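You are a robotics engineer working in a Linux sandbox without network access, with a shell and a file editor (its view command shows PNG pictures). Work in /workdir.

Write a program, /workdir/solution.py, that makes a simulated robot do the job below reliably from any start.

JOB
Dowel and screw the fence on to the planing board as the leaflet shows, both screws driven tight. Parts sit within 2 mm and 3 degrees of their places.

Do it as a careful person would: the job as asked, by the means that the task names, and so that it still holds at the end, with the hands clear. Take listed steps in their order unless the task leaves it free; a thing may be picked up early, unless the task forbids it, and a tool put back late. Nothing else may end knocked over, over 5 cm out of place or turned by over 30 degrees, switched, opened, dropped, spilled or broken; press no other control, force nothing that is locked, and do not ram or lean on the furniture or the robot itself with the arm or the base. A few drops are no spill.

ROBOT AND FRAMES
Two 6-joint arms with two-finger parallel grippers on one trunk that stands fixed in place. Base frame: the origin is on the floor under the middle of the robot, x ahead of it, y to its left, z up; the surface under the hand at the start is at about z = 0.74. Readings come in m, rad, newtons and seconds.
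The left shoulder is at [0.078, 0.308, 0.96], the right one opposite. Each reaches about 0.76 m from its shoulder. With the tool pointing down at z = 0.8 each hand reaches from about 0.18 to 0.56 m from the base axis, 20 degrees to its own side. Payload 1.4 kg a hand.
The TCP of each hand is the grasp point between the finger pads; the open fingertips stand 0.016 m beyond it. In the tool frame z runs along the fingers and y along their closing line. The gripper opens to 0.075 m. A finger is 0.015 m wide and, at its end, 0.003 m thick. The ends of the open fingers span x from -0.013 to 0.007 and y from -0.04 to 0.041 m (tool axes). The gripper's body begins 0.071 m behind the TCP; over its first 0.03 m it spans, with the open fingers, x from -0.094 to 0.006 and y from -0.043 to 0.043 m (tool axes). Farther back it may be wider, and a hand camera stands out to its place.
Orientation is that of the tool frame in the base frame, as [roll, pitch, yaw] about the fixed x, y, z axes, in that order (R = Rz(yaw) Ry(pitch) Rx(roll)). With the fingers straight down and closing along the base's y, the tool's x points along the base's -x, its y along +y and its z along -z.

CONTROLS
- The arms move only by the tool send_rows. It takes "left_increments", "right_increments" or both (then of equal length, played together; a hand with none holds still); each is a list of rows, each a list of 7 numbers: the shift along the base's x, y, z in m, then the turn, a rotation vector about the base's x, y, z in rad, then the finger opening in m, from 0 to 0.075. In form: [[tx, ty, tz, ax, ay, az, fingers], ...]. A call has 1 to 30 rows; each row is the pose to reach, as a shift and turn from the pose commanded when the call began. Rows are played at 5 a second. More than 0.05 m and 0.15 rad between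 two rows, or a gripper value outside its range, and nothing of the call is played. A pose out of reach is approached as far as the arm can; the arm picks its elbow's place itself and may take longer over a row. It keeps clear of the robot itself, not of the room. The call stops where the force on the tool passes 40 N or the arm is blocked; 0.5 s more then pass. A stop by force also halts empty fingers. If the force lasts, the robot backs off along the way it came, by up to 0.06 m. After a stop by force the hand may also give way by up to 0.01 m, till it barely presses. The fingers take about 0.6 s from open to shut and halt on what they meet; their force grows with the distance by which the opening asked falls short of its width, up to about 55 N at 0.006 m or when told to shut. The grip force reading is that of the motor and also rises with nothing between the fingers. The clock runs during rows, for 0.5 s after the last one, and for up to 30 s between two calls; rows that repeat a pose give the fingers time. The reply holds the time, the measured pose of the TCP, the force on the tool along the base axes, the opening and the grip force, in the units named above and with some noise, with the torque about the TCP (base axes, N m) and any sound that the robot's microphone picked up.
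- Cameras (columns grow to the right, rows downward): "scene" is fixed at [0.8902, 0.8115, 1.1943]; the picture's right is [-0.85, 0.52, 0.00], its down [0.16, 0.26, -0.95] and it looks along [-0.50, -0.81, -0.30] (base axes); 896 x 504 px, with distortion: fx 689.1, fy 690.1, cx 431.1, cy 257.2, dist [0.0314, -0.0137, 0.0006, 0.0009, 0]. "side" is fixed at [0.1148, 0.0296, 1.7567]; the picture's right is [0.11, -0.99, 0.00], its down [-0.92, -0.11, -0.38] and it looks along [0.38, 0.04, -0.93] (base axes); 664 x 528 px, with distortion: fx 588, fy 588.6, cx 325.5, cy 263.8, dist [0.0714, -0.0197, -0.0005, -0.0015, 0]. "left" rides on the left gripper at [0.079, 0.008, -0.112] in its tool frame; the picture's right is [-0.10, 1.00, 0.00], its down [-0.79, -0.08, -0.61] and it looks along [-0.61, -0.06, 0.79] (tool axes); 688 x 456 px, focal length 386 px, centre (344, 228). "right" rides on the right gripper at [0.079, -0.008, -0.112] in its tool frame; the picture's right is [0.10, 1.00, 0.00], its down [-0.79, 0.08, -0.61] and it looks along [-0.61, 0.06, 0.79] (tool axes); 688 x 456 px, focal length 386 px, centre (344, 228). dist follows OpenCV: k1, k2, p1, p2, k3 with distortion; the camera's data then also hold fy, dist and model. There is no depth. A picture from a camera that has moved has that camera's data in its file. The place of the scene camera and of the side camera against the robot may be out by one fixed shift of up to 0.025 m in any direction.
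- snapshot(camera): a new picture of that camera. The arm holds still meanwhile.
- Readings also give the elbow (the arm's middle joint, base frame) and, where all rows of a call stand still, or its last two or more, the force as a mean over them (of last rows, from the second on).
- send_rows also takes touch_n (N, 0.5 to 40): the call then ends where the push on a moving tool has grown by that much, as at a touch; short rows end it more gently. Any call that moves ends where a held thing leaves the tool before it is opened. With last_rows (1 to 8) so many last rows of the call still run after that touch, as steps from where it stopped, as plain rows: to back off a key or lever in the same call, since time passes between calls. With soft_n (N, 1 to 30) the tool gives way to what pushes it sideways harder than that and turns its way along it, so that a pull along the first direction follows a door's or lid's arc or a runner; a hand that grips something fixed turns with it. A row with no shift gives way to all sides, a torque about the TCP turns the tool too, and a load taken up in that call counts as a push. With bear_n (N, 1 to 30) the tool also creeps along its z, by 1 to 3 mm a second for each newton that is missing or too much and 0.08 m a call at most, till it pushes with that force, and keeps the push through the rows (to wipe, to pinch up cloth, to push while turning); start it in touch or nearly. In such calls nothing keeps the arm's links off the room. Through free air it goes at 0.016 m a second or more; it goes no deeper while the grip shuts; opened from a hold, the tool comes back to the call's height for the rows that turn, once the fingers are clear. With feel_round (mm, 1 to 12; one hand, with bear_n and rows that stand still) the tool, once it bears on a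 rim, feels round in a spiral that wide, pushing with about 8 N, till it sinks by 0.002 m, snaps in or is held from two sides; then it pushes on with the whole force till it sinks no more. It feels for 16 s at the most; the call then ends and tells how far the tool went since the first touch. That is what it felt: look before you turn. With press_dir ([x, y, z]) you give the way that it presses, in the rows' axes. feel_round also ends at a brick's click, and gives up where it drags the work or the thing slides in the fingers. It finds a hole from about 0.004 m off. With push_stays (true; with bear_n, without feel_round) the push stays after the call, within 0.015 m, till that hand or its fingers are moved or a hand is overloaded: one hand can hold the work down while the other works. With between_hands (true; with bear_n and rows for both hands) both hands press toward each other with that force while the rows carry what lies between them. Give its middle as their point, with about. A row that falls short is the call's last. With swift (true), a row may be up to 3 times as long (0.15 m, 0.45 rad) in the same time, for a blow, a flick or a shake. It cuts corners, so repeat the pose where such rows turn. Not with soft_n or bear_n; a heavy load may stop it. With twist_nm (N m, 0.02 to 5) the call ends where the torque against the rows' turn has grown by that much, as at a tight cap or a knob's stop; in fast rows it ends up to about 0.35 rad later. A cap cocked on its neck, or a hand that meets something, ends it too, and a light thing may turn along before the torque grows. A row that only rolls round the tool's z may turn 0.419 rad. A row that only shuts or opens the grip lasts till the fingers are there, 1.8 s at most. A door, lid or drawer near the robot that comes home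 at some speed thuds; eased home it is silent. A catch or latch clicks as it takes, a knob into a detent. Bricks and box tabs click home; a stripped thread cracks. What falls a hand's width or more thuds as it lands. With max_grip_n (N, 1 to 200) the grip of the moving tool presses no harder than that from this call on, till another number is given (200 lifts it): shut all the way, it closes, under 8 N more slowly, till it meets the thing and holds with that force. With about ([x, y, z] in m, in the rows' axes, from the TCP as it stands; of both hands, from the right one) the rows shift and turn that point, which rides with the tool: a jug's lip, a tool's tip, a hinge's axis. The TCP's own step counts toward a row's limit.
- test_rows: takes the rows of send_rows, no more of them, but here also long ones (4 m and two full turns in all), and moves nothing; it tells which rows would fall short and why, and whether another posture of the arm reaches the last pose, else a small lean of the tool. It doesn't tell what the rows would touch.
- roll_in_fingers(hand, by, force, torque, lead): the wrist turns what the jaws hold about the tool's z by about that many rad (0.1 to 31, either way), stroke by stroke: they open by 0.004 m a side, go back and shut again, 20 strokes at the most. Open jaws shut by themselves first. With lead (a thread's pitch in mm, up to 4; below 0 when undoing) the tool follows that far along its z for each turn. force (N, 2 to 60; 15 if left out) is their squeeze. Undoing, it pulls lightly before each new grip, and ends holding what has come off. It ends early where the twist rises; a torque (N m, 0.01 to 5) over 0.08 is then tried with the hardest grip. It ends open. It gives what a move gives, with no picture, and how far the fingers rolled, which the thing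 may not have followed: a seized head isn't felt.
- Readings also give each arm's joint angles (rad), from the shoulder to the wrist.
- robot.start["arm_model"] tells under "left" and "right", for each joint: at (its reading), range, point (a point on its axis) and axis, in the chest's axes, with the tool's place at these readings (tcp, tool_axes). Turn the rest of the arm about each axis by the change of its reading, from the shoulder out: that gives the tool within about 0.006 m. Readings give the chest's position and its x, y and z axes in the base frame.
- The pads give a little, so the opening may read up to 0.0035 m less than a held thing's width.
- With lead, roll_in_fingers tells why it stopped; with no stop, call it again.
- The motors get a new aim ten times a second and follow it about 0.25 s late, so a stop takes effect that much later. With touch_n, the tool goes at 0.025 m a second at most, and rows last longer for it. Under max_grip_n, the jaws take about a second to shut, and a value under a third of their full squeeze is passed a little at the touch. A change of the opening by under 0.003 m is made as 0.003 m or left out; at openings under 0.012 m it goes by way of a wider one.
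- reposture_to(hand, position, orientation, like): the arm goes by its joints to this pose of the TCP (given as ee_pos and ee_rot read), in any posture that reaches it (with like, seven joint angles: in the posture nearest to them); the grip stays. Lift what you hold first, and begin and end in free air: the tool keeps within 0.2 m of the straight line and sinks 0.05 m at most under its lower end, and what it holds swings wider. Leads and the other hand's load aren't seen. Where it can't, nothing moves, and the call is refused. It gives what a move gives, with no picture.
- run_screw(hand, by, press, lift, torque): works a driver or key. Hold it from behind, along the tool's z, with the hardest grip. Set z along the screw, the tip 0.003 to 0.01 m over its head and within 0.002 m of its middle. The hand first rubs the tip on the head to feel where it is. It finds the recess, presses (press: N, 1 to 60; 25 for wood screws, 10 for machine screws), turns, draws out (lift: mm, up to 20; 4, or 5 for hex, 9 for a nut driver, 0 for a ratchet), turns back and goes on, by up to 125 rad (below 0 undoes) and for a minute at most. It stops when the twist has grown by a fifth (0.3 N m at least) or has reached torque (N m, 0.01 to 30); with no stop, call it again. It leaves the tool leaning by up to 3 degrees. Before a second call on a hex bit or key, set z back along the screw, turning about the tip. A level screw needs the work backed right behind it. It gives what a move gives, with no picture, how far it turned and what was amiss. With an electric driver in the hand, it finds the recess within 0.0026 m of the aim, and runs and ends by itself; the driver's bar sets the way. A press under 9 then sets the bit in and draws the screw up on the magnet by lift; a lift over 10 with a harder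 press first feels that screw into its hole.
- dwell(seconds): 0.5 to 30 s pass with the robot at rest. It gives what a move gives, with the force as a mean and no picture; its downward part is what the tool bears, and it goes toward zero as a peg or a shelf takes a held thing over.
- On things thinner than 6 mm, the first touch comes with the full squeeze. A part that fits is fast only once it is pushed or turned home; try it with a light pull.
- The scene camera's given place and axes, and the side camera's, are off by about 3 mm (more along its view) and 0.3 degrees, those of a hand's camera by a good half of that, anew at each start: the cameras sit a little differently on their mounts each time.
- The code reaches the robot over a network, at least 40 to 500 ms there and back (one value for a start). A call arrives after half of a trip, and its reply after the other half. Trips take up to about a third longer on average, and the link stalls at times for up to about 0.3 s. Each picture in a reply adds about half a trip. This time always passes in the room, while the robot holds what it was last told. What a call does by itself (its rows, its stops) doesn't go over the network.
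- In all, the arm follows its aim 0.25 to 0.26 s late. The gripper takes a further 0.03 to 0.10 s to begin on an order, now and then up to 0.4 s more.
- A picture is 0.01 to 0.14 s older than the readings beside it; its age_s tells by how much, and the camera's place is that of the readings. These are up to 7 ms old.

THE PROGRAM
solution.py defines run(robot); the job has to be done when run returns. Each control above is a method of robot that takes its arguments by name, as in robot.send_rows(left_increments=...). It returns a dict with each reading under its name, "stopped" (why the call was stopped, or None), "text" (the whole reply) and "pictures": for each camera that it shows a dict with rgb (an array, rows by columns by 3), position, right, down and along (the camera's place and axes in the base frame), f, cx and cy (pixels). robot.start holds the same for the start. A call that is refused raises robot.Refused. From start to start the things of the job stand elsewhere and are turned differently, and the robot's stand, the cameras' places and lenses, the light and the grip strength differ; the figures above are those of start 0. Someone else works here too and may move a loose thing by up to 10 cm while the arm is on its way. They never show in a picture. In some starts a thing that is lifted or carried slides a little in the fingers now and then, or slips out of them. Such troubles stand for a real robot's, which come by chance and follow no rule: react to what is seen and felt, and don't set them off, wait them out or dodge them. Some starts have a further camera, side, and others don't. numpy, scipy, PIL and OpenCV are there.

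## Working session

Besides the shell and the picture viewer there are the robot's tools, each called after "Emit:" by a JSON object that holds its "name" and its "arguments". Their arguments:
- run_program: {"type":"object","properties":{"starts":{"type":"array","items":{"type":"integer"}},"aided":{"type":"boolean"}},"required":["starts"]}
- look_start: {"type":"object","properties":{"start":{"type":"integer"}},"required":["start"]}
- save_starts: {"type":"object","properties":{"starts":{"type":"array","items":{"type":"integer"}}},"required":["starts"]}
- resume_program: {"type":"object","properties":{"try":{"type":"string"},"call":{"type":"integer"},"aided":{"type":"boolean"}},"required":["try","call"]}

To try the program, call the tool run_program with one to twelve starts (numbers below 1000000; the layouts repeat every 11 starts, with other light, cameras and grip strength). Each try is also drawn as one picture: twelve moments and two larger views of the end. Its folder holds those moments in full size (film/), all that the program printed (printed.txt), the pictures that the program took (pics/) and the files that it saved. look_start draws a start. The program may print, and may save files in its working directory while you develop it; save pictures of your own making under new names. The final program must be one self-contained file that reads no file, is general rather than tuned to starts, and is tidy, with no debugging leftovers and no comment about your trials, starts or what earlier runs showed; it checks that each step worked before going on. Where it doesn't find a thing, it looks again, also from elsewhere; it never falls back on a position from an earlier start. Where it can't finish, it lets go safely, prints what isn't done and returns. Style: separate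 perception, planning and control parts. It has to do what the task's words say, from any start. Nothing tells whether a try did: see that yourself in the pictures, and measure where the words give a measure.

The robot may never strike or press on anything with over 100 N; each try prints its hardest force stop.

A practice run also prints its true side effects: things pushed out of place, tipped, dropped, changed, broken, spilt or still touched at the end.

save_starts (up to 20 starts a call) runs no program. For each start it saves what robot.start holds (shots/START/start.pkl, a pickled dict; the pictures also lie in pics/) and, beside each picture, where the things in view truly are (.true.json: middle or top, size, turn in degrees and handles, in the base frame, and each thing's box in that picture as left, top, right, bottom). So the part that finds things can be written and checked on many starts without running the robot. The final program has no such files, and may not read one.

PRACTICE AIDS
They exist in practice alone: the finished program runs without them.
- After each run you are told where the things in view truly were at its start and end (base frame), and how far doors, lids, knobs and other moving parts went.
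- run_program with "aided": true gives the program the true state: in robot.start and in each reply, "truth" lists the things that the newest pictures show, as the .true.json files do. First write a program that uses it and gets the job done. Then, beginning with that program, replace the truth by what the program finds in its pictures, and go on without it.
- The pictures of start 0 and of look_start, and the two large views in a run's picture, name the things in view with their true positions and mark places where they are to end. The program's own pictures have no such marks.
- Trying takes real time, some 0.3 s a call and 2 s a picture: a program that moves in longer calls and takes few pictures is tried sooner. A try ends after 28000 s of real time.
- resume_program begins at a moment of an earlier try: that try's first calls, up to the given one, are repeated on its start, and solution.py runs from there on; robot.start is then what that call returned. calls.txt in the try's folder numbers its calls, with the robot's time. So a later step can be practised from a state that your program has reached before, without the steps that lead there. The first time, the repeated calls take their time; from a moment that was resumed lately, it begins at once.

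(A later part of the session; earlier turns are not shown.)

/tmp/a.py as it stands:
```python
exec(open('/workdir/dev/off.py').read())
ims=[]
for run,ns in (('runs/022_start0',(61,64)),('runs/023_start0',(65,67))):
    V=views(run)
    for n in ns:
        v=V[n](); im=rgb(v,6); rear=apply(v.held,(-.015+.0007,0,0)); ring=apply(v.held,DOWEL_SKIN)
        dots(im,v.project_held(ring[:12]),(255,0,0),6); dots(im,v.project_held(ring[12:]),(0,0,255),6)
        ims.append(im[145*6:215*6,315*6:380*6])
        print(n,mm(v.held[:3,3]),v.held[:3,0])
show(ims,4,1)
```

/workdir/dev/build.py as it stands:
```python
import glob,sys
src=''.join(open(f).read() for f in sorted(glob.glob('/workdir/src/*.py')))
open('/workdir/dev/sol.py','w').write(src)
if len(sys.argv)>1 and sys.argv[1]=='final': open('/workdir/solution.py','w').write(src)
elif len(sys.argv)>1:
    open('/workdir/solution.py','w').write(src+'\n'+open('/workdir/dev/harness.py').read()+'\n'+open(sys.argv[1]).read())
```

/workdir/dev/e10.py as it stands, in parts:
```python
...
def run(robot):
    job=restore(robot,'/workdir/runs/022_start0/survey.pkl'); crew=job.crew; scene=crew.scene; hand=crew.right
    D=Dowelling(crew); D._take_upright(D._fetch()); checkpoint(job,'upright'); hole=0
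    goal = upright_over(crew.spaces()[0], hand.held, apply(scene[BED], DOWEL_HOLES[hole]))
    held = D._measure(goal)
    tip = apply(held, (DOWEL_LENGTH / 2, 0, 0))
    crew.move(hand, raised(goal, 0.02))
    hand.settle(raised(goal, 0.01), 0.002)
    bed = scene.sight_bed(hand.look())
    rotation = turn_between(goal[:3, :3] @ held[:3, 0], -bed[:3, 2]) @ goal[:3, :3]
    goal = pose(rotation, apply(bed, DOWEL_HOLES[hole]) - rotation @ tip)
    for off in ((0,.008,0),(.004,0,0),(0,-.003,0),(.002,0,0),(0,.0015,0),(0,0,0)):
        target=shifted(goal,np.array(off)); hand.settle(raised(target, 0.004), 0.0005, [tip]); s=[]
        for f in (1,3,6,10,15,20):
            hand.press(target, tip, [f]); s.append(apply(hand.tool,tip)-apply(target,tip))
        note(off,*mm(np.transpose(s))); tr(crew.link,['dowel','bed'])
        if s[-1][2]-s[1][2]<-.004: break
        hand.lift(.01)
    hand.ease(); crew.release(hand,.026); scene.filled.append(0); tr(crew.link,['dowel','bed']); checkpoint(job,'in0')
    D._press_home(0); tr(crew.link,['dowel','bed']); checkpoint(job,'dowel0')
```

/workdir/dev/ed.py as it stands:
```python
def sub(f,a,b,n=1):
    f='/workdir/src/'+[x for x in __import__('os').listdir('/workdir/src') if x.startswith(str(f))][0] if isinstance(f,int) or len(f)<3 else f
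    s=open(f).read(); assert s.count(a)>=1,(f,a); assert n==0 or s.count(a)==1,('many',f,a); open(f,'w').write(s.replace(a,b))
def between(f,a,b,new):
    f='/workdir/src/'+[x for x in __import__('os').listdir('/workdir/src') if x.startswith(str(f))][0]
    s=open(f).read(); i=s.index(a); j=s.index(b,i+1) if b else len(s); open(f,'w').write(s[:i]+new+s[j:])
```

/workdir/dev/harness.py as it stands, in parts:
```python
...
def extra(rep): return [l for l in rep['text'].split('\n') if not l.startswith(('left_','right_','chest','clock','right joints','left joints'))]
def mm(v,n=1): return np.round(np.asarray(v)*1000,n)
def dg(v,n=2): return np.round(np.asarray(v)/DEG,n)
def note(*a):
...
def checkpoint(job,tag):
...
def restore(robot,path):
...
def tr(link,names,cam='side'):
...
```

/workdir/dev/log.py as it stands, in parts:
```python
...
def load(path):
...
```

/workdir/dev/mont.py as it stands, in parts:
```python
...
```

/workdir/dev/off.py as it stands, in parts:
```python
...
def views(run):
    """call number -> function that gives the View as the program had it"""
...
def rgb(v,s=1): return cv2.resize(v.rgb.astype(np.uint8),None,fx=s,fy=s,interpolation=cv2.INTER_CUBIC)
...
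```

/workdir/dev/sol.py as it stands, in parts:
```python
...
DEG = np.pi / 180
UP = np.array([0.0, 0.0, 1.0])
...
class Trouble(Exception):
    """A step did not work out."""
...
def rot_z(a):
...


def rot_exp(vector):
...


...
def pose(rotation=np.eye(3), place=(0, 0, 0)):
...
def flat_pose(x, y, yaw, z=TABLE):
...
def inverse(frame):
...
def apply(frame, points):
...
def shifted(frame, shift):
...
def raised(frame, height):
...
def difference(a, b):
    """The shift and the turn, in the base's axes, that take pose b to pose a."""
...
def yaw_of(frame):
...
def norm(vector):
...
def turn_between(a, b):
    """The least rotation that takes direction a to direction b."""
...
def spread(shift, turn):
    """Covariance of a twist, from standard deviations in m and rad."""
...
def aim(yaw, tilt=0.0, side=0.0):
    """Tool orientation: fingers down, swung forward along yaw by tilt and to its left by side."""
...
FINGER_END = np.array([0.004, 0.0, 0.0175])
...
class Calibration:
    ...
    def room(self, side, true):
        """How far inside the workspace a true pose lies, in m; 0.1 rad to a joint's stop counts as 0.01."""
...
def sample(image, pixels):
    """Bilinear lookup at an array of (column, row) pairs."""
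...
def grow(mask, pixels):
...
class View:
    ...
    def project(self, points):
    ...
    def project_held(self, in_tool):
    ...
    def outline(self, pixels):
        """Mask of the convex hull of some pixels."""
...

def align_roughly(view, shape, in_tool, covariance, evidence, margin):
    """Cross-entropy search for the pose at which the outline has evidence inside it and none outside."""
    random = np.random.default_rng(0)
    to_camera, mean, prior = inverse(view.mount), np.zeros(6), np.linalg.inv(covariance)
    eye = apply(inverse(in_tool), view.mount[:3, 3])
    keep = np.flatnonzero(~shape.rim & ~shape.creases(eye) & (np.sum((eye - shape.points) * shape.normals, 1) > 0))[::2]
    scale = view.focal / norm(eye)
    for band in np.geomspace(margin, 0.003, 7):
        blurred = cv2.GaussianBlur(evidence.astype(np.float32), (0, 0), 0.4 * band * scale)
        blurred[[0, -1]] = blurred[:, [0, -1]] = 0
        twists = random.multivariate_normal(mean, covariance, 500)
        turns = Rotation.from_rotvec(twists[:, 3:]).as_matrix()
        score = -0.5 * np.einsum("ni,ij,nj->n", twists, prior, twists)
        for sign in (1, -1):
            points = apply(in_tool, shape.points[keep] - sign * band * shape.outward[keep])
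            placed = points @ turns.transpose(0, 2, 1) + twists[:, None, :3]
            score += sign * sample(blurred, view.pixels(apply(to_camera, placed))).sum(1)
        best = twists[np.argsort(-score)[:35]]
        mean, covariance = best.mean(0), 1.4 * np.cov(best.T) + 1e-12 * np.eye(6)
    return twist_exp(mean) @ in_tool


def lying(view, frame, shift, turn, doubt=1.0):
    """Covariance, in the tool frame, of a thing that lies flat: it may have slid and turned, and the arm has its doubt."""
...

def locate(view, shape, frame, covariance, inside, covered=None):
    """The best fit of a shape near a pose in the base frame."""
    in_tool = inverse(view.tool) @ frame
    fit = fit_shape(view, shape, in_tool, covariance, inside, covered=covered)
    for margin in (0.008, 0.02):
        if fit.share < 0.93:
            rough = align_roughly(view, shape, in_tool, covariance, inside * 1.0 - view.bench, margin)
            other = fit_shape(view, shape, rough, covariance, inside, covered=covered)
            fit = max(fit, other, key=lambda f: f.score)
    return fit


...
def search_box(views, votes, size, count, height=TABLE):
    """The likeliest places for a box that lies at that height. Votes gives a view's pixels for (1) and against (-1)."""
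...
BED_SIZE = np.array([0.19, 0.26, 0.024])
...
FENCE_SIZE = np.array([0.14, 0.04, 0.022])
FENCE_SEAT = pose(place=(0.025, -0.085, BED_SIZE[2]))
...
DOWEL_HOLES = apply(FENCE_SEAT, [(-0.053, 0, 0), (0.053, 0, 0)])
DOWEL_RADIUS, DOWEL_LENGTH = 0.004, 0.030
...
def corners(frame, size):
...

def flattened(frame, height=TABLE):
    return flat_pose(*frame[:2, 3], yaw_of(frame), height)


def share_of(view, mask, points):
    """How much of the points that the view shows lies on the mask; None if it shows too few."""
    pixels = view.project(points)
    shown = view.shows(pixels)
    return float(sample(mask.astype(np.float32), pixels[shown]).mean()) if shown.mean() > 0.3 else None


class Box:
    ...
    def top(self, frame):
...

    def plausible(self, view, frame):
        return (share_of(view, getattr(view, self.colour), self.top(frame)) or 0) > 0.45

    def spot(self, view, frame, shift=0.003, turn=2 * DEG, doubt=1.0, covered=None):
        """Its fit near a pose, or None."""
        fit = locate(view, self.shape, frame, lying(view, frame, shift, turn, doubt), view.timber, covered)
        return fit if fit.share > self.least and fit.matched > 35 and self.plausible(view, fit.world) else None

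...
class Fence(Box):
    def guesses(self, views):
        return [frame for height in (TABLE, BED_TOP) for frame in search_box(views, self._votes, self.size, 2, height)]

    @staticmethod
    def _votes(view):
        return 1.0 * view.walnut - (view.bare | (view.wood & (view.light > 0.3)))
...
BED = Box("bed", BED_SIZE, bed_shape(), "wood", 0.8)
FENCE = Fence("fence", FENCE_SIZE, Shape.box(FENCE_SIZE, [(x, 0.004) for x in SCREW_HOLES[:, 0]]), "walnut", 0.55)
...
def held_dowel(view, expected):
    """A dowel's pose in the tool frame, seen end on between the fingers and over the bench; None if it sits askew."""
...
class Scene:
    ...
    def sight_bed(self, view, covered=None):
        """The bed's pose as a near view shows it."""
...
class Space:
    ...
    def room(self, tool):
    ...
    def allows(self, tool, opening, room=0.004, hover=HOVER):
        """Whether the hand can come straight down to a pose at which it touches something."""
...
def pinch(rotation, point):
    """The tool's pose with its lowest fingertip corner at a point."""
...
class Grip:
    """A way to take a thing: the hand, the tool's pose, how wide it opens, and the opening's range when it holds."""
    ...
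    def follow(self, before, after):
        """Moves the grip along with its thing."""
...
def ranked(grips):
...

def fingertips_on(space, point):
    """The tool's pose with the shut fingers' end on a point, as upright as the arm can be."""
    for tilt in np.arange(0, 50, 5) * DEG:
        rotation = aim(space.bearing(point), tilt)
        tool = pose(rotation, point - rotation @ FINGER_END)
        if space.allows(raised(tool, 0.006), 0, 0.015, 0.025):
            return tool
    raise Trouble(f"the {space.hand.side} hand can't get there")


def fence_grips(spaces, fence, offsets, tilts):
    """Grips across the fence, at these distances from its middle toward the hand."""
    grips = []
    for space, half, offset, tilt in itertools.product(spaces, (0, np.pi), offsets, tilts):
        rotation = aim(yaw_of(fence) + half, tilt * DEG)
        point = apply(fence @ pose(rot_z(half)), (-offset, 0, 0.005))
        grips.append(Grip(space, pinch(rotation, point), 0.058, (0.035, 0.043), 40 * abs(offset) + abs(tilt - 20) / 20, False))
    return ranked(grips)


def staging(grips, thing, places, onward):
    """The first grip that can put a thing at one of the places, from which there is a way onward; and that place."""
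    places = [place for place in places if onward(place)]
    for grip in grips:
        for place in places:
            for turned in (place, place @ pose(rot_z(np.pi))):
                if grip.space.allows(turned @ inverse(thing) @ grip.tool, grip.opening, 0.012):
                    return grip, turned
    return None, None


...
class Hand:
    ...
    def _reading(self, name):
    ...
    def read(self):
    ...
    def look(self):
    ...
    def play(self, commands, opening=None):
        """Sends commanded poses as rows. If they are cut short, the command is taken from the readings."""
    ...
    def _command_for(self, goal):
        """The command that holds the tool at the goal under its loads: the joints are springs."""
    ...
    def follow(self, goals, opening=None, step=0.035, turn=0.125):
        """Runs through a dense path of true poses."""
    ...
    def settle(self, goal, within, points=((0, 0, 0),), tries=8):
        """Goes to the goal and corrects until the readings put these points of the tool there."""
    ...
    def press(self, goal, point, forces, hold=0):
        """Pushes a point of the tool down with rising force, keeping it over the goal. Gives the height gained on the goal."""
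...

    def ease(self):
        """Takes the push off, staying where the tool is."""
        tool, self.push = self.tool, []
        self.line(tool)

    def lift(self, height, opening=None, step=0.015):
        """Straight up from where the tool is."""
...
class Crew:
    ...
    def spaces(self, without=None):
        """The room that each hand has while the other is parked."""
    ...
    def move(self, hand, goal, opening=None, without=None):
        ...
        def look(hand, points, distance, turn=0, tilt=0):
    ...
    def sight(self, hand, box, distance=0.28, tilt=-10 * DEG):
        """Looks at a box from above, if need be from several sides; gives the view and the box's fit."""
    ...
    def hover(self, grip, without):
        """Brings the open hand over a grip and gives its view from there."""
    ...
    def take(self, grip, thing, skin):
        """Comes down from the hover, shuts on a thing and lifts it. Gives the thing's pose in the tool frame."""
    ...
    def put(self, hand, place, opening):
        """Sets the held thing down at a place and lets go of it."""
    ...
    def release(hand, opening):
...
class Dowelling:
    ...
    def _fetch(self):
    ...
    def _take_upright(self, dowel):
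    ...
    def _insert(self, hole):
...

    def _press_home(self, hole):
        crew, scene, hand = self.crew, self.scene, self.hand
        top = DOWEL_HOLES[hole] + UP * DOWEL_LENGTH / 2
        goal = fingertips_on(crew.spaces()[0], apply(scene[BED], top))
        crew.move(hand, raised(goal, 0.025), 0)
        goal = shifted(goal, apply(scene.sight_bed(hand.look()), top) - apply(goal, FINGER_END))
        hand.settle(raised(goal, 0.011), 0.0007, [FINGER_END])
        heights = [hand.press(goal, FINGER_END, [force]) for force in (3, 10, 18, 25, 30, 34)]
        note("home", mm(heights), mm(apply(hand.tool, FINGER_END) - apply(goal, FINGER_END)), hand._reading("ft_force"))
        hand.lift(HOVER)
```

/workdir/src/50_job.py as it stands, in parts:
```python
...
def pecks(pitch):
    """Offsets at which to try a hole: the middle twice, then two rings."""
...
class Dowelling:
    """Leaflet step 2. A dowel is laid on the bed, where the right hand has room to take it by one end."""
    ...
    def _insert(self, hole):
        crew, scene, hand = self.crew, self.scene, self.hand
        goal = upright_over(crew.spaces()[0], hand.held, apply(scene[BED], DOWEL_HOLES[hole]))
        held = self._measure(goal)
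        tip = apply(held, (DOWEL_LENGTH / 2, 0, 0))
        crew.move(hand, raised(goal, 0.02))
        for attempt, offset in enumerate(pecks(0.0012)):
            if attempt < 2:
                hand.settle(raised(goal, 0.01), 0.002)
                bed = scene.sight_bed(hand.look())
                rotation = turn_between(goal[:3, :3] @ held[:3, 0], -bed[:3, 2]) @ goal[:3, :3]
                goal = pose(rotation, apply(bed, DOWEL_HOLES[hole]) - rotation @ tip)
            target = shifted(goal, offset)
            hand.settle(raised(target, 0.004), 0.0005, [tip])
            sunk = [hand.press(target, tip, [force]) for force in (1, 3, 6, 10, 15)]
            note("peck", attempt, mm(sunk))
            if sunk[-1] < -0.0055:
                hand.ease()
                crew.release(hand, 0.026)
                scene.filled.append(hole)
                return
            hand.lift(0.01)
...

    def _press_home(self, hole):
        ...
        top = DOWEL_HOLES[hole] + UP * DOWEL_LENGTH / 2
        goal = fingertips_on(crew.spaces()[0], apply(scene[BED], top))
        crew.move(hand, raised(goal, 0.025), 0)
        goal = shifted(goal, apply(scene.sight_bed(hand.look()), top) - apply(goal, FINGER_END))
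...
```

View /workdir/v/m.png

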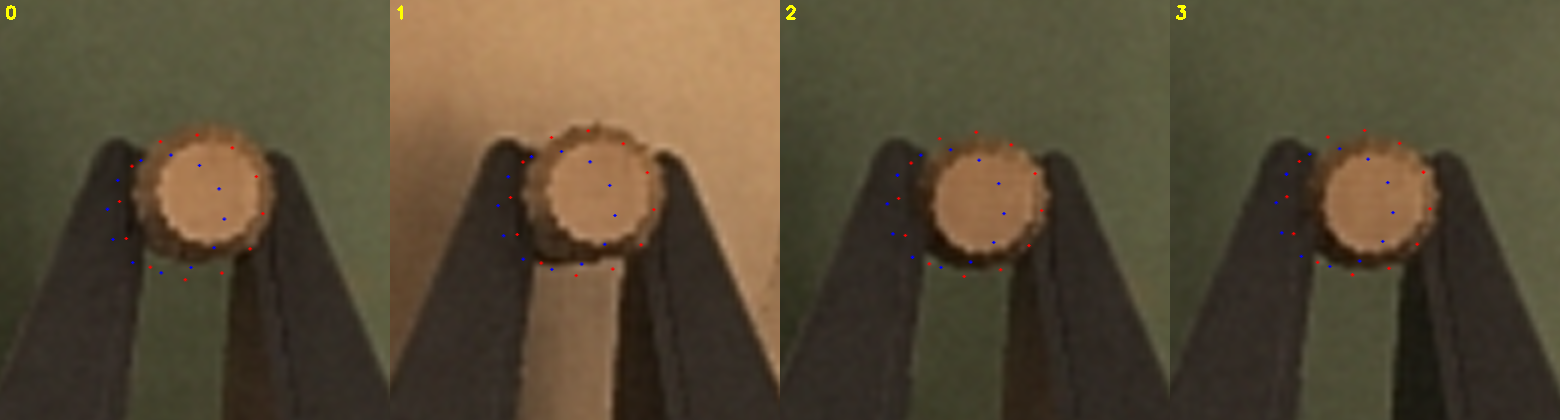

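```bash
cd /workdir; python3 - <<'E'
exec(open('/workdir/dev/ed.py').read())
between(22,'def held_dowel',None,'''def held_dowel(view, expected):
    """A dowel's pose in the tool frame, seen end on between the fingers and over the bench; None if it sits askew."""
    cell, span, face = 0.0001, 130, 0.00285
    across = np.array([0.0, 1.0, 0.0])
    axes = np.array([np.cross(expected[:3, 0], across), across])
    grid = np.stack(np.mgrid[-span:span + 1, -60:61], -1) * cell
    pixels = view.project_held(apply(expected, (-DOWEL_LENGTH / 2, 0, 0)) + grid @ axes)
    radius = np.linalg.norm(np.mgrid[-40:41, -40:41] * cell, axis=0)
    inner, outer = np.abs(radius - face + 0.0004) < 0.0004, np.abs(radius - face - 0.0004) < 0.0004
    score = cv2.filter2D(np.sqrt(sample(view.rgb[..., 0].copy(), pixels) / 255), -1, inner / inner.sum() - outer / outer.sum())
    score[:, :40] = score[:, -40:] = 0
    row, column = np.unravel_index(np.argmax(score), score.shape)
    labels, _ = ndimage.label(sample(view.red, pixels[:, column - 15:column + 16]).mean(1) > 0.17)
    extent = np.sum(labels == labels[row]) * cell
    note("held", mm(extent), mm(grid[row, column]), round(float(score.max()), 3))
    if not labels[row] or not 0.0055 < extent < 0.0098:
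        return None
    return shifted(expected, grid[row, column] @ axes)
''')
E
cat >> /tmp/a.py <<'E'
for run,ns in (('runs/022_start0',(61,64)),('runs/023_start0',(65,67)),('runs/021_start0',(62,))):
    V=views(run)
    for n in ns: v=V[n](); held_dowel(v,v.held)
E
python3 /tmp/a.py | grep note
python3 - <<'E'
s=open('/workdir/dev/e10.py').read()
s=s.replace("022_start0/survey","023_start0/upright").replace("D._take_upright(D._fetch()); checkpoint(job,'upright'); ","")
open('/workdir/dev/e10.py','w').write(s)
E
python3 dev/build.py dev/e10.py
```

```text
  note held 7.4 [-0.9  1. ] 0.166
  note held 26.1 [-0.6  0.9] 0.146
  note held 7.0 [-0.2  0.8] 0.18
  note held 7.1 [-0.1  1. ] 0.18
  note held 26.1 [-0.7  2. ] 0.13
```

Emit:
{"name": "resume_program", "arguments": {"try": "023_start0", "call": 63, "aided": true}}

```text
start 0: the program ran to its end; ended at 220 s after 68 calls; force stops 0; side effects: none; picture: runs/024_start0/film.png
truly, at the start (base frame, m): rebated birch bed middle [0.449, -0.182, 0.752], turned 95.0 degrees; walnut fence middle [0.638, 0.02, 0.751], turned -179.0 degrees; wooden dowel middle [0.609, -0.084, 0.744], turned 139.0 degrees; wooden dowel middle [0.605, 0.083, 0.744], turned 42.0 degrees; wood screw middle [0.443, 0.083, 0.763], turned 11.0 degrees; wood screw middle [0.473, 0.088, 0.763], turned 11.0 degrees; walnut peg middle [0.405, 0.321, 0.765], turned 90.0 degrees; walnut peg middle [0.405, 0.289, 0.765], turned 90.0 degrees; walnut peg middle [0.405, 0.257, 0.765], turned 90.0 degrees; peg block middle [0.405, 0.273, 0.751], turned -90.0 degrees; electric cross screwdriver middle [0.567, -0.371, 0.899], turned 0.0 degrees; walnut peg middle [0.405, 0.225, 0.765], turned 90.0 degrees; way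 bar (green end pushed in: it drives in; red: o middle [0.567, -0.376, 0.848], slid to 0.005 (shut -0.005, open 0.005); electric cross screwdriver shaft middle [0.567, -0.37, 0.795], turned to 0.0 degrees (shut 0.0, open 360.0); cross screwdriver middle [0.651, -0.37, 0.841], turned 0.0 degrees; tool block middle [0.61, -0.37, 0.775], turned 0.0 degrees
truly, at the end (base frame, m): rebated birch bed middle [0.449, -0.184, 0.752], turned 95.0 degrees; walnut fence middle [0.638, 0.02, 0.751], turned -179.0 degrees; wooden dowel middle [0.609, -0.084, 0.744], turned 139.0 degrees; wooden dowel middle [0.429, -0.271, 0.763], turned 87.0 degrees; wood screw middle [0.443, 0.083, 0.763], turned 11.0 degrees; wood screw middle [0.473, 0.088, 0.763], turned 11.0 degrees; electric cross screwdriver shaft middle [0.567, -0.37, 0.795], turned to 0.0 degrees (shut 0.0, open 360.0); way bar (green end pushed in: it drives in; red: o middle [0.567, -0.376, 0.848], slid to 0.005 (shut -0.005, open 0.005); electric cross screwdriver middle [0.567, -0.371, 0.899], turned 0.0 degrees; tool block middle [0.61, -0.37, 0.775], turned 0.0 degrees; cross screwdriver middle [0.651, -0.37, 0.841], turned 0.0 degrees; walnut peg middle [0.405, 0.321, 0.765], turned 90.0 degrees; walnut peg middle [0.405, 0.289, 0.765], turned 90.0 degrees; walnut peg middle [0.405, 0.257, 0.765], turned 90.0 degrees; peg block middle [0.405, 0.273, 0.751], turned -90.0 degrees; walnut peg middle [0.405, 0.225, 0.765], turned 90.0 degrees
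truly, parts that move: way bar (green end pushed in: it drives in; red: o slides from -5 (shut) to 5 (open) mm: 5 at the start, 5 to 5 on the way, 5 at the end; electric cross screwdriver shaft turns from 0 (shut) to 360 (open) degrees: 0 at the start, 0 to 0 on the way, 0 at the end
```

```bash
cd /workdir; cat runs/024_start0/notes.txt
```

```text
65 held 7.0 [-0.2  1.2] 0.183
68 bed 123 125 [-0.2 -0.8  1.2] [ 0.26 -0.1  -0.01]
79 (0, 0.008, 0) [ 0.9  0.3 -0.1  0.3  0.9  1.4] [-0.1 -0.4 -1.  -0.9 -0.7 -0.5] [4.8 5.  5.  5.  5.  5.1]
80   T ch bed [0.449, -0.182, 0.752] y95.0 t180 |  dowel [0.609, -0.084, 0.744] y139.0 t90 |  dowel [0.428, -0.262, 0.779] y91.0 t0
96 (0.004, 0, 0) [1.1 1.6 0.8 1.1 1.7 2.1] [-0.7 -1.  -1.6 -1.7 -2.  -1.6] [4.4 5.  4.8 5.  5.  4.9]
97   T ch bed [0.449, -0.182, 0.752] y95.0 t180 |  dowel [0.609, -0.084, 0.744] y139.0 t90 |  dowel [0.433, -0.27, 0.779] y91.0 t1
113 (0, -0.003, 0) [1.4 1.  0.4 0.5 0.9 1.4] [0.9 1.4 2.2 2.6 3.1 3.4] [ 3.2  1.7 -0.  -1.5 -3.3 -5.2]
114   T ch bed [0.449, -0.184, 0.752] y95.0 t180 |  dowel [0.609, -0.084, 0.744] y139.0 t90 |  dowel [0.429, -0.271, 0.768] y92.0 t0
119   T ch bed [0.449, -0.184, 0.752] y95.0 t180 |  dowel [0.609, -0.084, 0.744] y139.0 t90 |  dowel [0.429, -0.271, 0.768] y87.0 t0
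119 CHECKPOINT in0
121 bed 115 119 [ 1.1 -1.7  0.6] [ 0.01 -0.28  0.36]
129 home [ 3.2  3.5  3.2  2.2  0.6 -2.6] [ 2.4  0.6 -2.6] [0.3, -0.2, 35.3]
131   T ch bed [0.449, -0.184, 0.752] y95.0 t180 |  dowel [0.609, -0.084, 0.744] y139.0 t90 |  dowel [0.429, -0.271, 0.763] y87.0 t0
131 CHECKPOINT dowel0
```

```bash
cd /workdir; python3 - <<'E'
exec(open('/workdir/dev/ed.py').read())
sub(50,'''pecks(0.0012)):
            if attempt < 2:
                hand.settle(raised(goal, 0.01), 0.002)''','''pecks(0.002)):
            if attempt < 2:
                hand.settle(raised(goal, 0.014), 0.002)''')
sub(50,'''            hand.settle(raised(target, 0.004), 0.0005, [tip])
            sunk = [hand.press(target, tip, [force]) for force in (1, 3, 6, 10, 15)]
            note("peck", attempt, mm(sunk))
            if sunk[-1] < -0.0055:''','''            hand.settle(raised(target, 0.008), 0.0006, [tip])
            heights = [hand.press(target, tip, [force]) for force in (1, 3, 7, 13, 20)]
            note("peck", attempt, mm(heights))
            if heights[-1] < heights[1] - 0.002:''')
sub(50,'crew.move(hand, raised(goal, 0.02))','crew.move(hand, raised(goal, 0.025))')
sub(20,'def locate(view, shape, frame, covariance, inside, covered=None):','def locate(view, shape, frame, covariance, inside, evidence, covered=None):')
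sub(20,'covariance, inside * 1.0 - view.bench, margin)','covariance, evidence, margin)')
sub(22,'''        fit = locate(view, self.shape, frame, lying(view, frame, shift, turn, doubt), view.timber, covered)
''','''        fit = locate(view, self.shape, frame, lying(view, frame, shift, turn, doubt), view.timber, self.votes(view), covered)
''')
sub(22,'''    def plausible(self, view, frame):
        return (share_of''','''    def votes(self, view):
        """The pixels that speak for it (1) and against it (-1)."""
        return 1.0 * view.timber - view.bench

    def plausible(self, view, frame):
        return (share_of''')
sub(22,'''search_box(views, self._votes, self.size, 2, height)]

    @staticmethod
    def _votes(view):''','''search_box(views, self.votes, self.size, 2, height)]

    def held(self, view, expected):
        """Its fit between the fingers, or None."""
        fit = locate(view, self.shape, view.tool @ expected, spread((0.004, 0.001, 0.004), (1 * DEG, 4 * DEG, 1 * DEG)),
                     view.timber, self.votes(view))
        return fit if fit.share > self.least and fit.matched > 25 else None

    def votes(self, view):''')
between(30,'def fence_grips','def staging','''def fence_grips(spaces, fence):
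    """Grips across the fence that will do to carry it."""
    grips = []
    for space, half, offset, tilt in itertools.product(spaces, (0, np.pi), (0, 0.02, 0.035, 0.05), (-20, 0, 10, 20, 30, 38, 44, 48, 52)):
        tool = pinch(aim(yaw_of(fence) + half, tilt * DEG), apply(fence @ pose(rot_z(half)), (-offset, 0, 0)))
        grips.append(Grip(space, tool, 0.058, (0.035, 0.043), 40 * offset + abs(tilt - 20) / 20))
    return ranked(grips)


def seating_grips(space, fence, seat):
    """Grips across the fence's middle, clear of its foot, with which the hand can also set it on its seat."""
    grips = []
    for half, tilt in itertools.product((0, np.pi), (0, 10, 20, 30)):
        tool = pinch(aim(yaw_of(fence) + half, tilt * DEG), apply(fence, (0, 0, 0.005)))
        if any(space.room(seat @ pose(rot_z(turn)) @ inverse(fence) @ raised(tool, 0.02)) > 0.012 for turn in (0, np.pi)):
            grips.append(Grip(space, tool, 0.058, (0.035, 0.043), abs(tilt - 10) / 20, grounded=False))
    return ranked(grips)


def fence_places(bed):
    return [bed @ flat_pose(0.025, y, turn * DEG, BED_SIZE[2])
            for turn in (0, 15, -15, 30, -30, 45, -45, 60, -60) for y in (0.04, 0.07)]


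''')
sub(22,'''def flattened(''','''def box_skin(size):
    """Points over a box's foot and top."""
    return np.mgrid[-0.5:0.5:7j, -0.5:0.5:2j, 0:1:2j].reshape(3, -1).T * size


def flattened(''')
open('/workdir/src/50_job.py','a').write('''

class Fencing:
    """Leaflet step 3. If the right hand can't take the fence by its middle where it lies, it is laid on the bed first."""

    def __init__(self, crew):
        self.crew, self.scene, self.hand = crew, crew.scene, crew.right

    def fit(self):
        if self._seating_grip(self.scene[FENCE]) is None:
            self._fetch()
        self._take(self._seating_grip(self.scene[FENCE]))
        self._seat()
        self._press_home()

    def _seating_grip(self, fence):
        return next(seating_grips(self.crew.spaces(FENCE)[0], fence, self.scene[BED] @ FENCE_SEAT), None)

    def _take(self, grip):
        crew, scene = self.crew, self.scene
        if grip is None:
            raise Trouble("the fence can't be taken")
        before = scene[FENCE]
        fit = FENCE.spot(crew.hover(grip, FENCE), before)
        if fit is None:
            raise Trouble("the fence is no longer where it was")
        scene.place(FENCE, fit.world)
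        note("fence", grip.hand.side, round(grip.cost, 2), fit.matched, fit.expected, mm(scene[FENCE][:3, 3] - before[:3, 3]))
        grip.follow(before, scene[FENCE])
        crew.take(grip, scene[FENCE], box_skin(FENCE_SIZE))
        scene.frames[FENCE.name] = None

    def _fetch(self):
        crew, scene = self.crew, self.scene
        grip, place = staging(fence_grips(crew.spaces(FENCE), scene[FENCE]), scene[FENCE], fence_places(scene[BED]), self._seating_grip)
        self._take(grip)
        crew.put(grip.hand, place, grip.opening)
        scene.place(FENCE, place)
        crew.sight(self.hand, FENCE)

    def _sight_seat(self, seat):
        """The held fence's pose in the tool frame and its seat, from one view."""
        view = self.hand.look()
        fit = FENCE.held(view, self.hand.held)
        if fit is None:
            raise Trouble("the fence sits askew in the fingers")
        note("held fence", fit.matched, fit.expected, mm(fit.in_tool[:3, 3] - self.hand.held[:3, 3]), dg(difference(fit.in_tool, self.hand.held)[3:]))
        self.hand.held = fit.in_tool
        covered = grow(view.outline(view.project(corners(fit.world, FENCE_SIZE))), 5)
        return self.scene.sight_bed(view, covered) @ seat

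    def _seat(self):
        crew, scene, hand = self.crew, self.scene, self.hand
        space = crew.spaces()[0]
        seat = max((FENCE_SEAT @ pose(rot_z(turn)) for turn in (0, np.pi)), key=lambda seat: space.room(scene[BED] @ seat @ inverse(hand.held)))
        goal = raised(scene[BED] @ seat, DOWEL_LENGTH / 2) @ inverse(hand.held)
        crew.move(hand, raised(goal, 0.025))
        for attempt, offset in enumerate(pecks(0.002)):
            if attempt < 2:
                hand.settle(raised(goal, 0.012), 0.002)
                goal = raised(self._sight_seat(seat), DOWEL_LENGTH / 2) @ inverse(hand.held)
                middle, holes = hand.held[:3, 3], apply(hand.held, apply(inverse(FENCE_SEAT), DOWEL_HOLES))
            target = shifted(goal, offset)
            hand.settle(raised(target, 0.003), 0.0006, holes)
            heights = []
            for force in (1, 3, 7, 13, 20, 28):
                hand.press(target, middle, [force])
                heights.append((apply(hand.tool, holes) - apply(target, holes))[:, 2])
            note("peck", attempt, *mm(np.transpose(heights)))
            if min(heights[1] - heights[-1]) > 0.002:
                hand.ease()
                place = hand.tool @ hand.held
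                crew.release(hand, 0.058)
                scene.place(FENCE, place)
                return
            hand.lift(0.01)
        raise Trouble("the fence doesn't go on to the dowels")

    def _press_home(self):
        crew, scene, hand = self.crew, self.scene, self.hand
        for hole in (0, 1, 0, 1):
            goal = fingertips_on(crew.spaces()[0], apply(scene[BED], DOWEL_HOLES[hole] + UP * FENCE_SIZE[2]), 0.015)
            crew.move(hand, raised(goal, 0.025), 0)
            hand.settle(raised(goal, 0.015), 0.002, [FINGER_END])
            heights = [hand.press(goal, FINGER_END, [force]) for force in (3, 12, 22, 30, 34)]
            note("home", mm(heights), hand._reading("ft_force"))
            hand.lift(0.02)
            tr(crew.link, ["fence", "bed"])
''')
sub(30,'def fingertips_on(space, point):','def fingertips_on(space, point, proud):')
sub(30,'space.allows(raised(tool, 0.006), 0, 0.015, 0.025)','space.allows(raised(tool, proud), 0, 0.015, 0.02)')
sub(50,'apply(scene[BED], top))\n','apply(scene[BED], top), 0.006)\n')
E
cat > dev/e10.py <<'E'
@guarded
def run(robot):
    job=restore(robot,'/workdir/runs/024_start0/dowel0.pkl'); crew=job.crew; scene=crew.scene; hand=crew.right
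    Dowelling(crew).fit(1); checkpoint(job,'dowel1'); F=Fencing(crew)
    F._fetch(); checkpoint(job,'fetched')
    F._take(F._seating_grip(scene[FENCE])); checkpoint(job,'taken')
    F._seat(); tr(crew.link,['fence','bed']); checkpoint(job,'seated')
    F._press_home(); checkpoint(job,'fence')
E
python3 dev/build.py dev/e10.py
```

```text
(no output)
```

Emit:
{"name": "resume_program", "arguments": {"try": "024_start0", "call": 131, "aided": true}}

```text
start 0: the program ran to its end; ended at 300 s after 46 calls; force stops 0; side effects: none; picture: runs/025_start0/film.png
truly, at the start (base frame, m): rebated birch bed middle [0.449, -0.182, 0.752], turned 95.0 degrees; walnut fence middle [0.638, 0.02, 0.751], turned -179.0 degrees; wooden dowel middle [0.609, -0.084, 0.744], turned 139.0 degrees; wooden dowel middle [0.605, 0.083, 0.744], turned 42.0 degrees; wood screw middle [0.443, 0.083, 0.763], turned 11.0 degrees; wood screw middle [0.473, 0.088, 0.763], turned 11.0 degrees; walnut peg middle [0.405, 0.321, 0.765], turned 90.0 degrees; walnut peg middle [0.405, 0.289, 0.765], turned 90.0 degrees; walnut peg middle [0.405, 0.257, 0.765], turned 90.0 degrees; peg block middle [0.405, 0.273, 0.751], turned -90.0 degrees; electric cross screwdriver middle [0.567, -0.371, 0.899], turned 0.0 degrees; walnut peg middle [0.405, 0.225, 0.765], turned 90.0 degrees; way bar (green end pushed in: it drives in; red: o middle [0.567, -0.376, 0.848], slid to 0.005 (shut -0.005, open 0.005); electric cross screwdriver shaft middle [0.567, -0.37, 0.795], turned to 0.0 degrees (shut 0.0, open 360.0); cross screwdriver middle [0.651, -0.37, 0.841], turned 0.0 degrees; tool block middle [0.61, -0.37, 0.775], turned 0.0 degrees
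truly, at the end (base frame, m): rebated birch bed middle [0.447, -0.181, 0.752], turned 95.0 degrees; walnut fence middle [0.638, 0.02, 0.751], turned -179.0 degrees; wooden dowel middle [0.533, -0.258, 0.776], turned 94.0 degrees; wooden dowel middle [0.427, -0.269, 0.763], turned 89.0 degrees; wood screw middle [0.443, 0.083, 0.763], turned 11.0 degrees; wood screw middle [0.473, 0.088, 0.763], turned 11.0 degrees; electric cross screwdriver shaft middle [0.567, -0.37, 0.795], turned to 0.0 degrees (shut 0.0, open 360.0); way bar (green end pushed in: it drives in; red: o middle [0.567, -0.376, 0.848], slid to 0.005 (shut -0.005, open 0.005); tool block middle [0.61, -0.37, 0.775], turned 0.0 degrees; electric cross screwdriver middle [0.567, -0.371, 0.899], turned 0.0 degrees; cross screwdriver middle [0.651, -0.37, 0.841], turned 0.0 degrees; walnut peg middle [0.405, 0.321, 0.765], turned 90.0 degrees; walnut peg middle [0.405, 0.289, 0.765], turned 90.0 degrees; walnut peg middle [0.405, 0.257, 0.765], turned 90.0 degrees; peg block middle [0.405, 0.273, 0.751], turned -90.0 degrees; walnut peg middle [0.405, 0.225, 0.765], turned 90.0 degrees
truly, parts that move: way bar (green end pushed in: it drives in; red: o slides from -5 (shut) to 5 (open) mm: 5 at the start, 5 to 5 on the way, 5 at the end; electric cross screwdriver shaft turns from 0 (shut) to 360 (open) degrees: 0 at the start, 0 to 0 on the way, 0 at the end
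FAILED Trouble('the bed is no longer where it was')
```

```bash
cd /workdir; cat runs/025_start0/notes.txt
```

```text
131 dowel [606.8 -78.9 744. ] right cost 0.6
133 seen [-1.3  0.6  0. ] 1.88
138 take right height 1.6 width 6.5
143 put 1.6
148 on bed [-6.7 26.1 28. ] 0.35 0.83
153 take right height 2.3 width 6.5
156 held 7.5 [-0.9  0.6] 0.162
159 bed 112 119 [ 0.2 -1.2  0.7] [ 0.27 -0.08 -0.01]
171 peck 0 [ 1.8  1.4 -0.6 -4.4 -4.1]
177 Traceback (most recent call last):
  File "solution.py", line 1946, in run
    try: f(robot)
         ~^^^^^^^
  File "solution.py", line 1954, in run
    Dowelling(crew).fit(1); checkpoint(job,'dowel1'); F=Fencing(crew)
    ~~~~~~~~~~~~~~~~~~~^^^
  File "solution.py", line 1713, in fit
    self._press_home(hole)
    ~~~~~~~~~~~~~~~~^^^^^^
  File "solution.py", line 1800, in _press_home
    goal = shifted(goal, apply(scene.sight_bed(hand.look()), top) - apply(goal, FINGER_END))
                               ~~~~~~~~~~~~~~~^^^^^^^^^^^^^
  File "solution.py", line 1013, in sight_bed
    raise Trouble("the bed is no longer where it was")
<run_path>.Trouble: the bed is no longer where it was
```

```bash
cd /workdir; cat > /tmp/a.py <<'E'
exec(open('/workdir/dev/off.py').read())
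for n,a,r in load('runs/025_start0'):
    if 158<r['n']<178: print(r['n'],n,r.get('right_ee_pos'),r.get('right_ee_rot'),r.get('right_ft_force'),r.get('right_grip_width'),extra(r))
E
python3 /tmp/a.py; python3 dev/log.py - "[148,156,159,177]" 2 1
```

```text
159 snapshot None None None None ['taken']
160 send_rows [0.5277, -0.2522, 0.7978] [-3.124, -0.564, -1.276] [-0.9, 0.6, 0.4] 0.0065 []
161 send_rows [0.5278, -0.2513, 0.7932] [-3.114, -0.556, -1.276] [-3.1, -1.0, -0.7] 0.0065 []
162 send_rows [0.5279, -0.2514, 0.7937] [-3.114, -0.557, -1.278] [-0.6, -1.2, -1.2] 0.0065 []
163 send_rows [0.5286, -0.2511, 0.7955] [-3.114, -0.557, -1.278] [-0.5, -0.3, -0.6] 0.0065 []
164 send_rows [0.5289, -0.2516, 0.7957] [-3.114, -0.557, -1.279] [0.4, -0.6, -0.2] 0.0065 []
165 send_rows [0.5267, -0.2532, 0.7951] [-3.133, -0.556, -1.264] [-1.9, -1.8, 0.0] 0.0065 []
166 send_rows [0.5281, -0.252, 0.7955] [-3.119, -0.557, -1.27] [1.0, 0.4, -0.6] 0.0065 []
167 send_rows [0.5278, -0.2513, 0.7891] [-3.112, -0.548, -1.276] [-0.8, -0.9, 1.0] 0.0065 []
168 send_rows [0.5287, -0.2509, 0.7875] [-3.112, -0.544, -1.281] [1.0, -0.9, -0.4] 0.0065 []
169 send_rows [0.5274, -0.2498, 0.7846] [-3.115, -0.531, -1.281] [1.2, -0.2, 5.7] 0.0065 []
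170 send_rows [0.5263, -0.2483, 0.7793] [-3.115, -0.52, -1.281] [0.0, -0.6, 11.8] 0.0065 []
171 send_rows [0.5261, -0.2473, 0.7772] [-3.117, -0.516, -1.278] [0.6, 0.5, 20.8] 0.0065 []
172 send_rows [0.5274, -0.2477, 0.7835] [-3.103, -0.524, -1.285] [-1.6, -0.6, -1.0] 0.0061 []
173 send_rows [0.5279, -0.2474, 0.7838] [-3.101, -0.524, -1.285] [-1.7, -0.3, -0.2] 0.0122 []
174 send_rows [0.5296, -0.2467, 0.7848] [-3.094, -0.524, -1.288] [-1.4, -0.3, 0.7] 0.0263 []
175 send_rows [0.5287, -0.247, 0.8149] [-3.103, -0.524, -1.284] [-0.6, 0.3, -0.6] 0.0263 []
176 send_rows [0.5358, -0.2587, 0.8202] [-3.131, 0.086, -3.096] [-7.4, -1.6, -0.7] 0.0 []
177 snapshot None None None None ['taken']
/workdir/runs/025_start0 133ri 148ri 156ri 159ri 177ri
```

View /workdir/v/m.png

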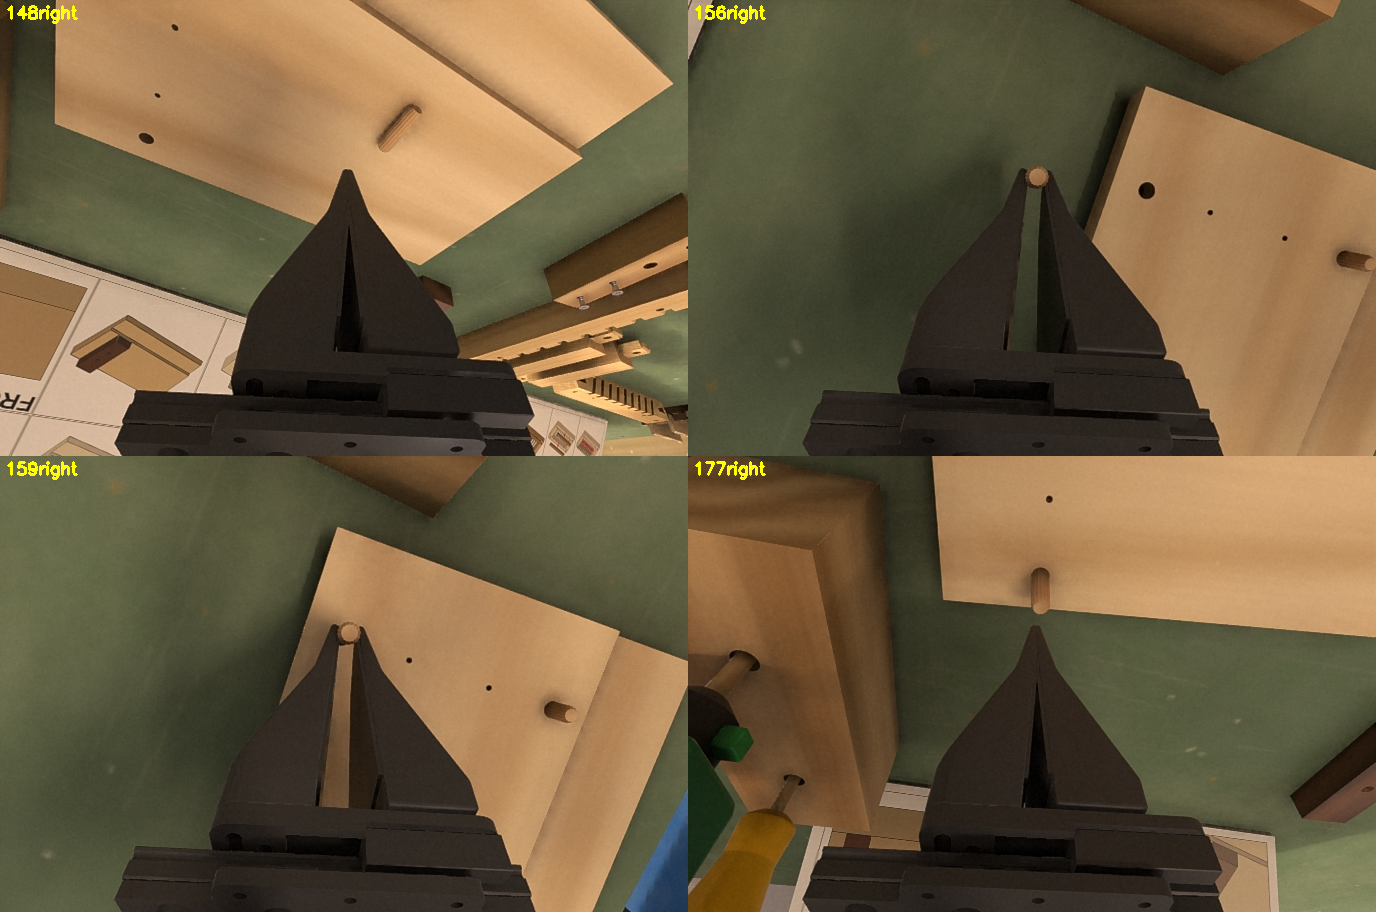

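```bash
cd /workdir; python3 - <<'E'
exec(open('/workdir/dev/ed.py').read())
sub(22,'''        return (share_of(view, getattr(view, self.colour), self.top(frame)) or 0) > 0.45''','''        return (share_of(view, getattr(view, self.colour), self.top(frame), 0.1) or 0) > 0.45''')
sub(22,'def share_of(view, mask, points):','def share_of(view, mask, points, least=0.3):')
sub(22,'shown.mean() > 0.3 else','shown.mean() > least else')
sub(40,'''    def ease(self):''','''    def rock(self, goal, point, angle):
        """Circles the tool's lean about a point, keeping the push, to work a tight part in. Gives the height as press does."""
        centre = apply(goal, point)
        height = min(0.0, apply(self.tool, point)[2] - centre[2])
        leans = [rot_exp(angle * np.array([np.cos(a), np.sin(a), 0])) for a in np.arange(7) * np.pi / 3] + [np.eye(3)] * 2
        self.play([self._command_for(pose(lean, centre + UP * height - lean @ centre) @ goal) for lean in leans])
        return apply(self.tool, point)[2] - centre[2]

    def ease(self):''')
between(50,'''        crew.move(hand, raised(goal, 0.025))
        for attempt, offset in enumerate(pecks(0.002)):''','''    def _press_home(self, hole):''','''        crew.move(hand, raised(goal, 0.025))
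        goal = self._aim(goal, held, hole)
        beside = shifted(goal, scene[BED][:3, 1] * 0.011)
        hand.settle(raised(beside, 0.008), 0.002, [tip])
        surface = hand.press(beside, tip, [2, 7])
        note("surface", mm(surface))
        hand.lift(0.012)
        for attempt, offset in enumerate(pecks(0.002)):
            if attempt < 2:
                goal = self._aim(goal, held, hole)
            target = shifted(goal, offset + UP * surface)
            hand.settle(raised(target, 0.004), 0.0006, [tip])
            depths = [-hand.press(target, tip, [force]) for force in (2, 6, 12)]
            if depths[-1] > 0.0012:
                depths.append(-hand.press(target, tip, [18]))
                while len(depths) < 7 and depths[-1] < 0.007:
                    depths.append(-hand.rock(target, tip, 2.5 * DEG))
            note("peck", attempt, mm(depths))
            if depths[-1] > 0.0022:
                hand.ease()
                crew.release(hand, 0.026)
                scene.filled.append(hole)
                return
            hand.lift(0.01)
        raise Trouble("the dowel doesn't go into its hole")

    def _aim(self, goal, held, hole):
        """The tool's pose with the dowel's end on the hole, from a view close above it."""
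        self.hand.settle(raised(goal, 0.014), 0.002)
        bed = self.scene.sight_bed(self.hand.look())
        rotation = turn_between(goal[:3, :3] @ held[:3, 0], -bed[:3, 2]) @ goal[:3, :3]
        return pose(rotation, apply(bed, DOWEL_HOLES[hole]) - rotation @ apply(held, (DOWEL_LENGTH / 2, 0, 0)))

''')
s=open('/workdir/dev/e10.py').read()
s=s.replace("Dowelling(crew).fit(1);","D=Dowelling(crew); D._take_upright(D._fetch()); checkpoint(job,'upright'); D._insert(1); tr(crew.link,['dowel']); D._press_home(1); tr(crew.link,['dowel']);")
open('/workdir/dev/e10.py','w').write(s)
E
python3 dev/build.py dev/e10.py
```

```text
(no output)
```

Emit:
{"name": "resume_program", "arguments": {"try": "024_start0", "call": 131, "aided": true}}

```text
start 0: the program ran to its end; ended at 366 s after 92 calls; force stops 0; side effects: none; picture: runs/026_start0/film.png
truly, at the start (base frame, m): rebated birch bed middle [0.449, -0.182, 0.752], turned 95.0 degrees; walnut fence middle [0.638, 0.02, 0.751], turned -179.0 degrees; wooden dowel middle [0.609, -0.084, 0.744], turned 139.0 degrees; wooden dowel middle [0.605, 0.083, 0.744], turned 42.0 degrees; wood screw middle [0.443, 0.083, 0.763], turned 11.0 degrees; wood screw middle [0.473, 0.088, 0.763], turned 11.0 degrees; walnut peg middle [0.405, 0.321, 0.765], turned 90.0 degrees; walnut peg middle [0.405, 0.289, 0.765], turned 90.0 degrees; walnut peg middle [0.405, 0.257, 0.765], turned 90.0 degrees; peg block middle [0.405, 0.273, 0.751], turned -90.0 degrees; electric cross screwdriver middle [0.567, -0.371, 0.899], turned 0.0 degrees; walnut peg middle [0.405, 0.225, 0.765], turned 90.0 degrees; way bar (green end pushed in: it drives in; red: o middle [0.567, -0.376, 0.848], slid to 0.005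 (shut -0.005, open 0.005); electric cross screwdriver shaft middle [0.567, -0.37, 0.795], turned to 0.0 degrees (shut 0.0, open 360.0); cross screwdriver middle [0.651, -0.37, 0.841], turned 0.0 degrees; tool block middle [0.61, -0.37, 0.775], turned 0.0 degrees
truly, at the end (base frame, m): rebated birch bed middle [0.447, -0.178, 0.752], turned 96.0 degrees; walnut fence middle [0.638, 0.02, 0.751], turned -179.0 degrees; wooden dowel middle [0.533, -0.255, 0.764], turned 91.0 degrees; wooden dowel middle [0.428, -0.266, 0.763], turned 93.0 degrees; wood screw middle [0.443, 0.083, 0.763], turned 11.0 degrees; wood screw middle [0.473, 0.088, 0.763], turned 11.0 degrees; electric cross screwdriver shaft middle [0.567, -0.37, 0.795], turned to 0.0 degrees (shut 0.0, open 360.0); tool block middle [0.61, -0.37, 0.775], turned 0.0 degrees; way bar (green end pushed in: it drives in; red: o middle [0.567, -0.376, 0.848], slid to 0.005 (shut -0.005, open 0.005); electric cross screwdriver middle [0.567, -0.371, 0.899], turned 0.0 degrees; cross screwdriver middle [0.651, -0.37, 0.841], turned 0.0 degrees; walnut peg middle [0.405, 0.321, 0.765], turned 90.0 degrees; walnut peg middle [0.405, 0.289, 0.765], turned 90.0 degrees; walnut peg middle [0.405, 0.257, 0.765], turned 90.0 degrees; peg block middle [0.405, 0.273, 0.751], turned -90.0 degrees; walnut peg middle [0.405, 0.225, 0.765], turned 90.0 degrees
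truly, parts that move: way bar (green end pushed in: it drives in; red: o slides from -5 (shut) to 5 (open) mm: 5 at the start, 5 to 5 on the way, 5 at the end; electric cross screwdriver shaft turns from 0 (shut) to 360 (open) degrees: 0 at the start, 0 to 0 on the way, 0 at the end
FAILED Trouble("the right arm's move was cut short (stopped in row 4 (right hand): the arm was blocked (hand on something outside); the commanded pose is now the measured one)")
```

```bash
cd /workdir; cat runs/026_start0/notes.txt
```

```text
131 dowel [606.8 -78.9 744. ] right cost 0.6
133 seen [-1.5 -0.3  0. ] 2.01
137 take right height 2.2 width 6.5
142 put 1.7
147 on bed [-6.8 26.5 28. ] -0.18 0.81
152 take right height 2.3 width 6.5
153 CHECKPOINT upright
155 held 7.3 [-0.5  1.4] 0.176
158 bed 115 121 [ 0.6 -2.   0.9] [ 0.25 -0.06 -0.06]
162 surface 3.3
166 bed 108 116 [-0.5  1.8  1.2] [ 0.26 -0.13  0.08]
176 peck 0 [-0.5 -0.1 -0.1]
180 bed 112 120 [0.8 0.  0.7] [ 0.32 -0.31 -0.04]
188 peck 1 [-0.3  0.3  0.2]
201 peck 2 [-0.6 -0.2 -0.2]
208 peck 3 [ 2.2  9.4  9.8 10. ]
213   T  dowel [0.533, -0.255, 0.775] y96.0 t0 |  dowel [0.427, -0.266, 0.763] y97.0 t0
215 bed 66 72 [-2.7  5.   0.5] [-0.06  0.    1.04]
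223                                                                                                    ~~~~~~~~~~~~~^^^
  File "solution.py", line 1824, in _press_home
    heights = [hand.press(goal, FINGER_END, [force]) for force in (3, 10, 18, 25, 30, 34)]
               ~~~~~~~~~~^^^^^^^^^^^^^^^^^^^^^^^^^^^
  File "solution.py", line 1514, in press
    self.line(raised(goal, sunk), hold=hold)
    ~~~~~~~~~^^^^^^^^^^^^^^^^^^^^^^^^^^^^^^^
  File "solution.py", line 1487, in line
    self.play(rows + rows[-1:] * hold, opening)
    ~~~~~~~~~^^^^^^^^^^^^^^^^^^^^^^^^^^^^^^^^^^
  File "solution.py", line 1457, in play
    raise Trouble(f"the {self.side} arm's move was cut short ({reply['stopped'] or 'out of reach'})")
<run_path>.Trouble: the right arm's move was cut short (stopped in row 4 (right hand): the arm was blocked (hand on something outside); the commanded pose is now the measured one)
```

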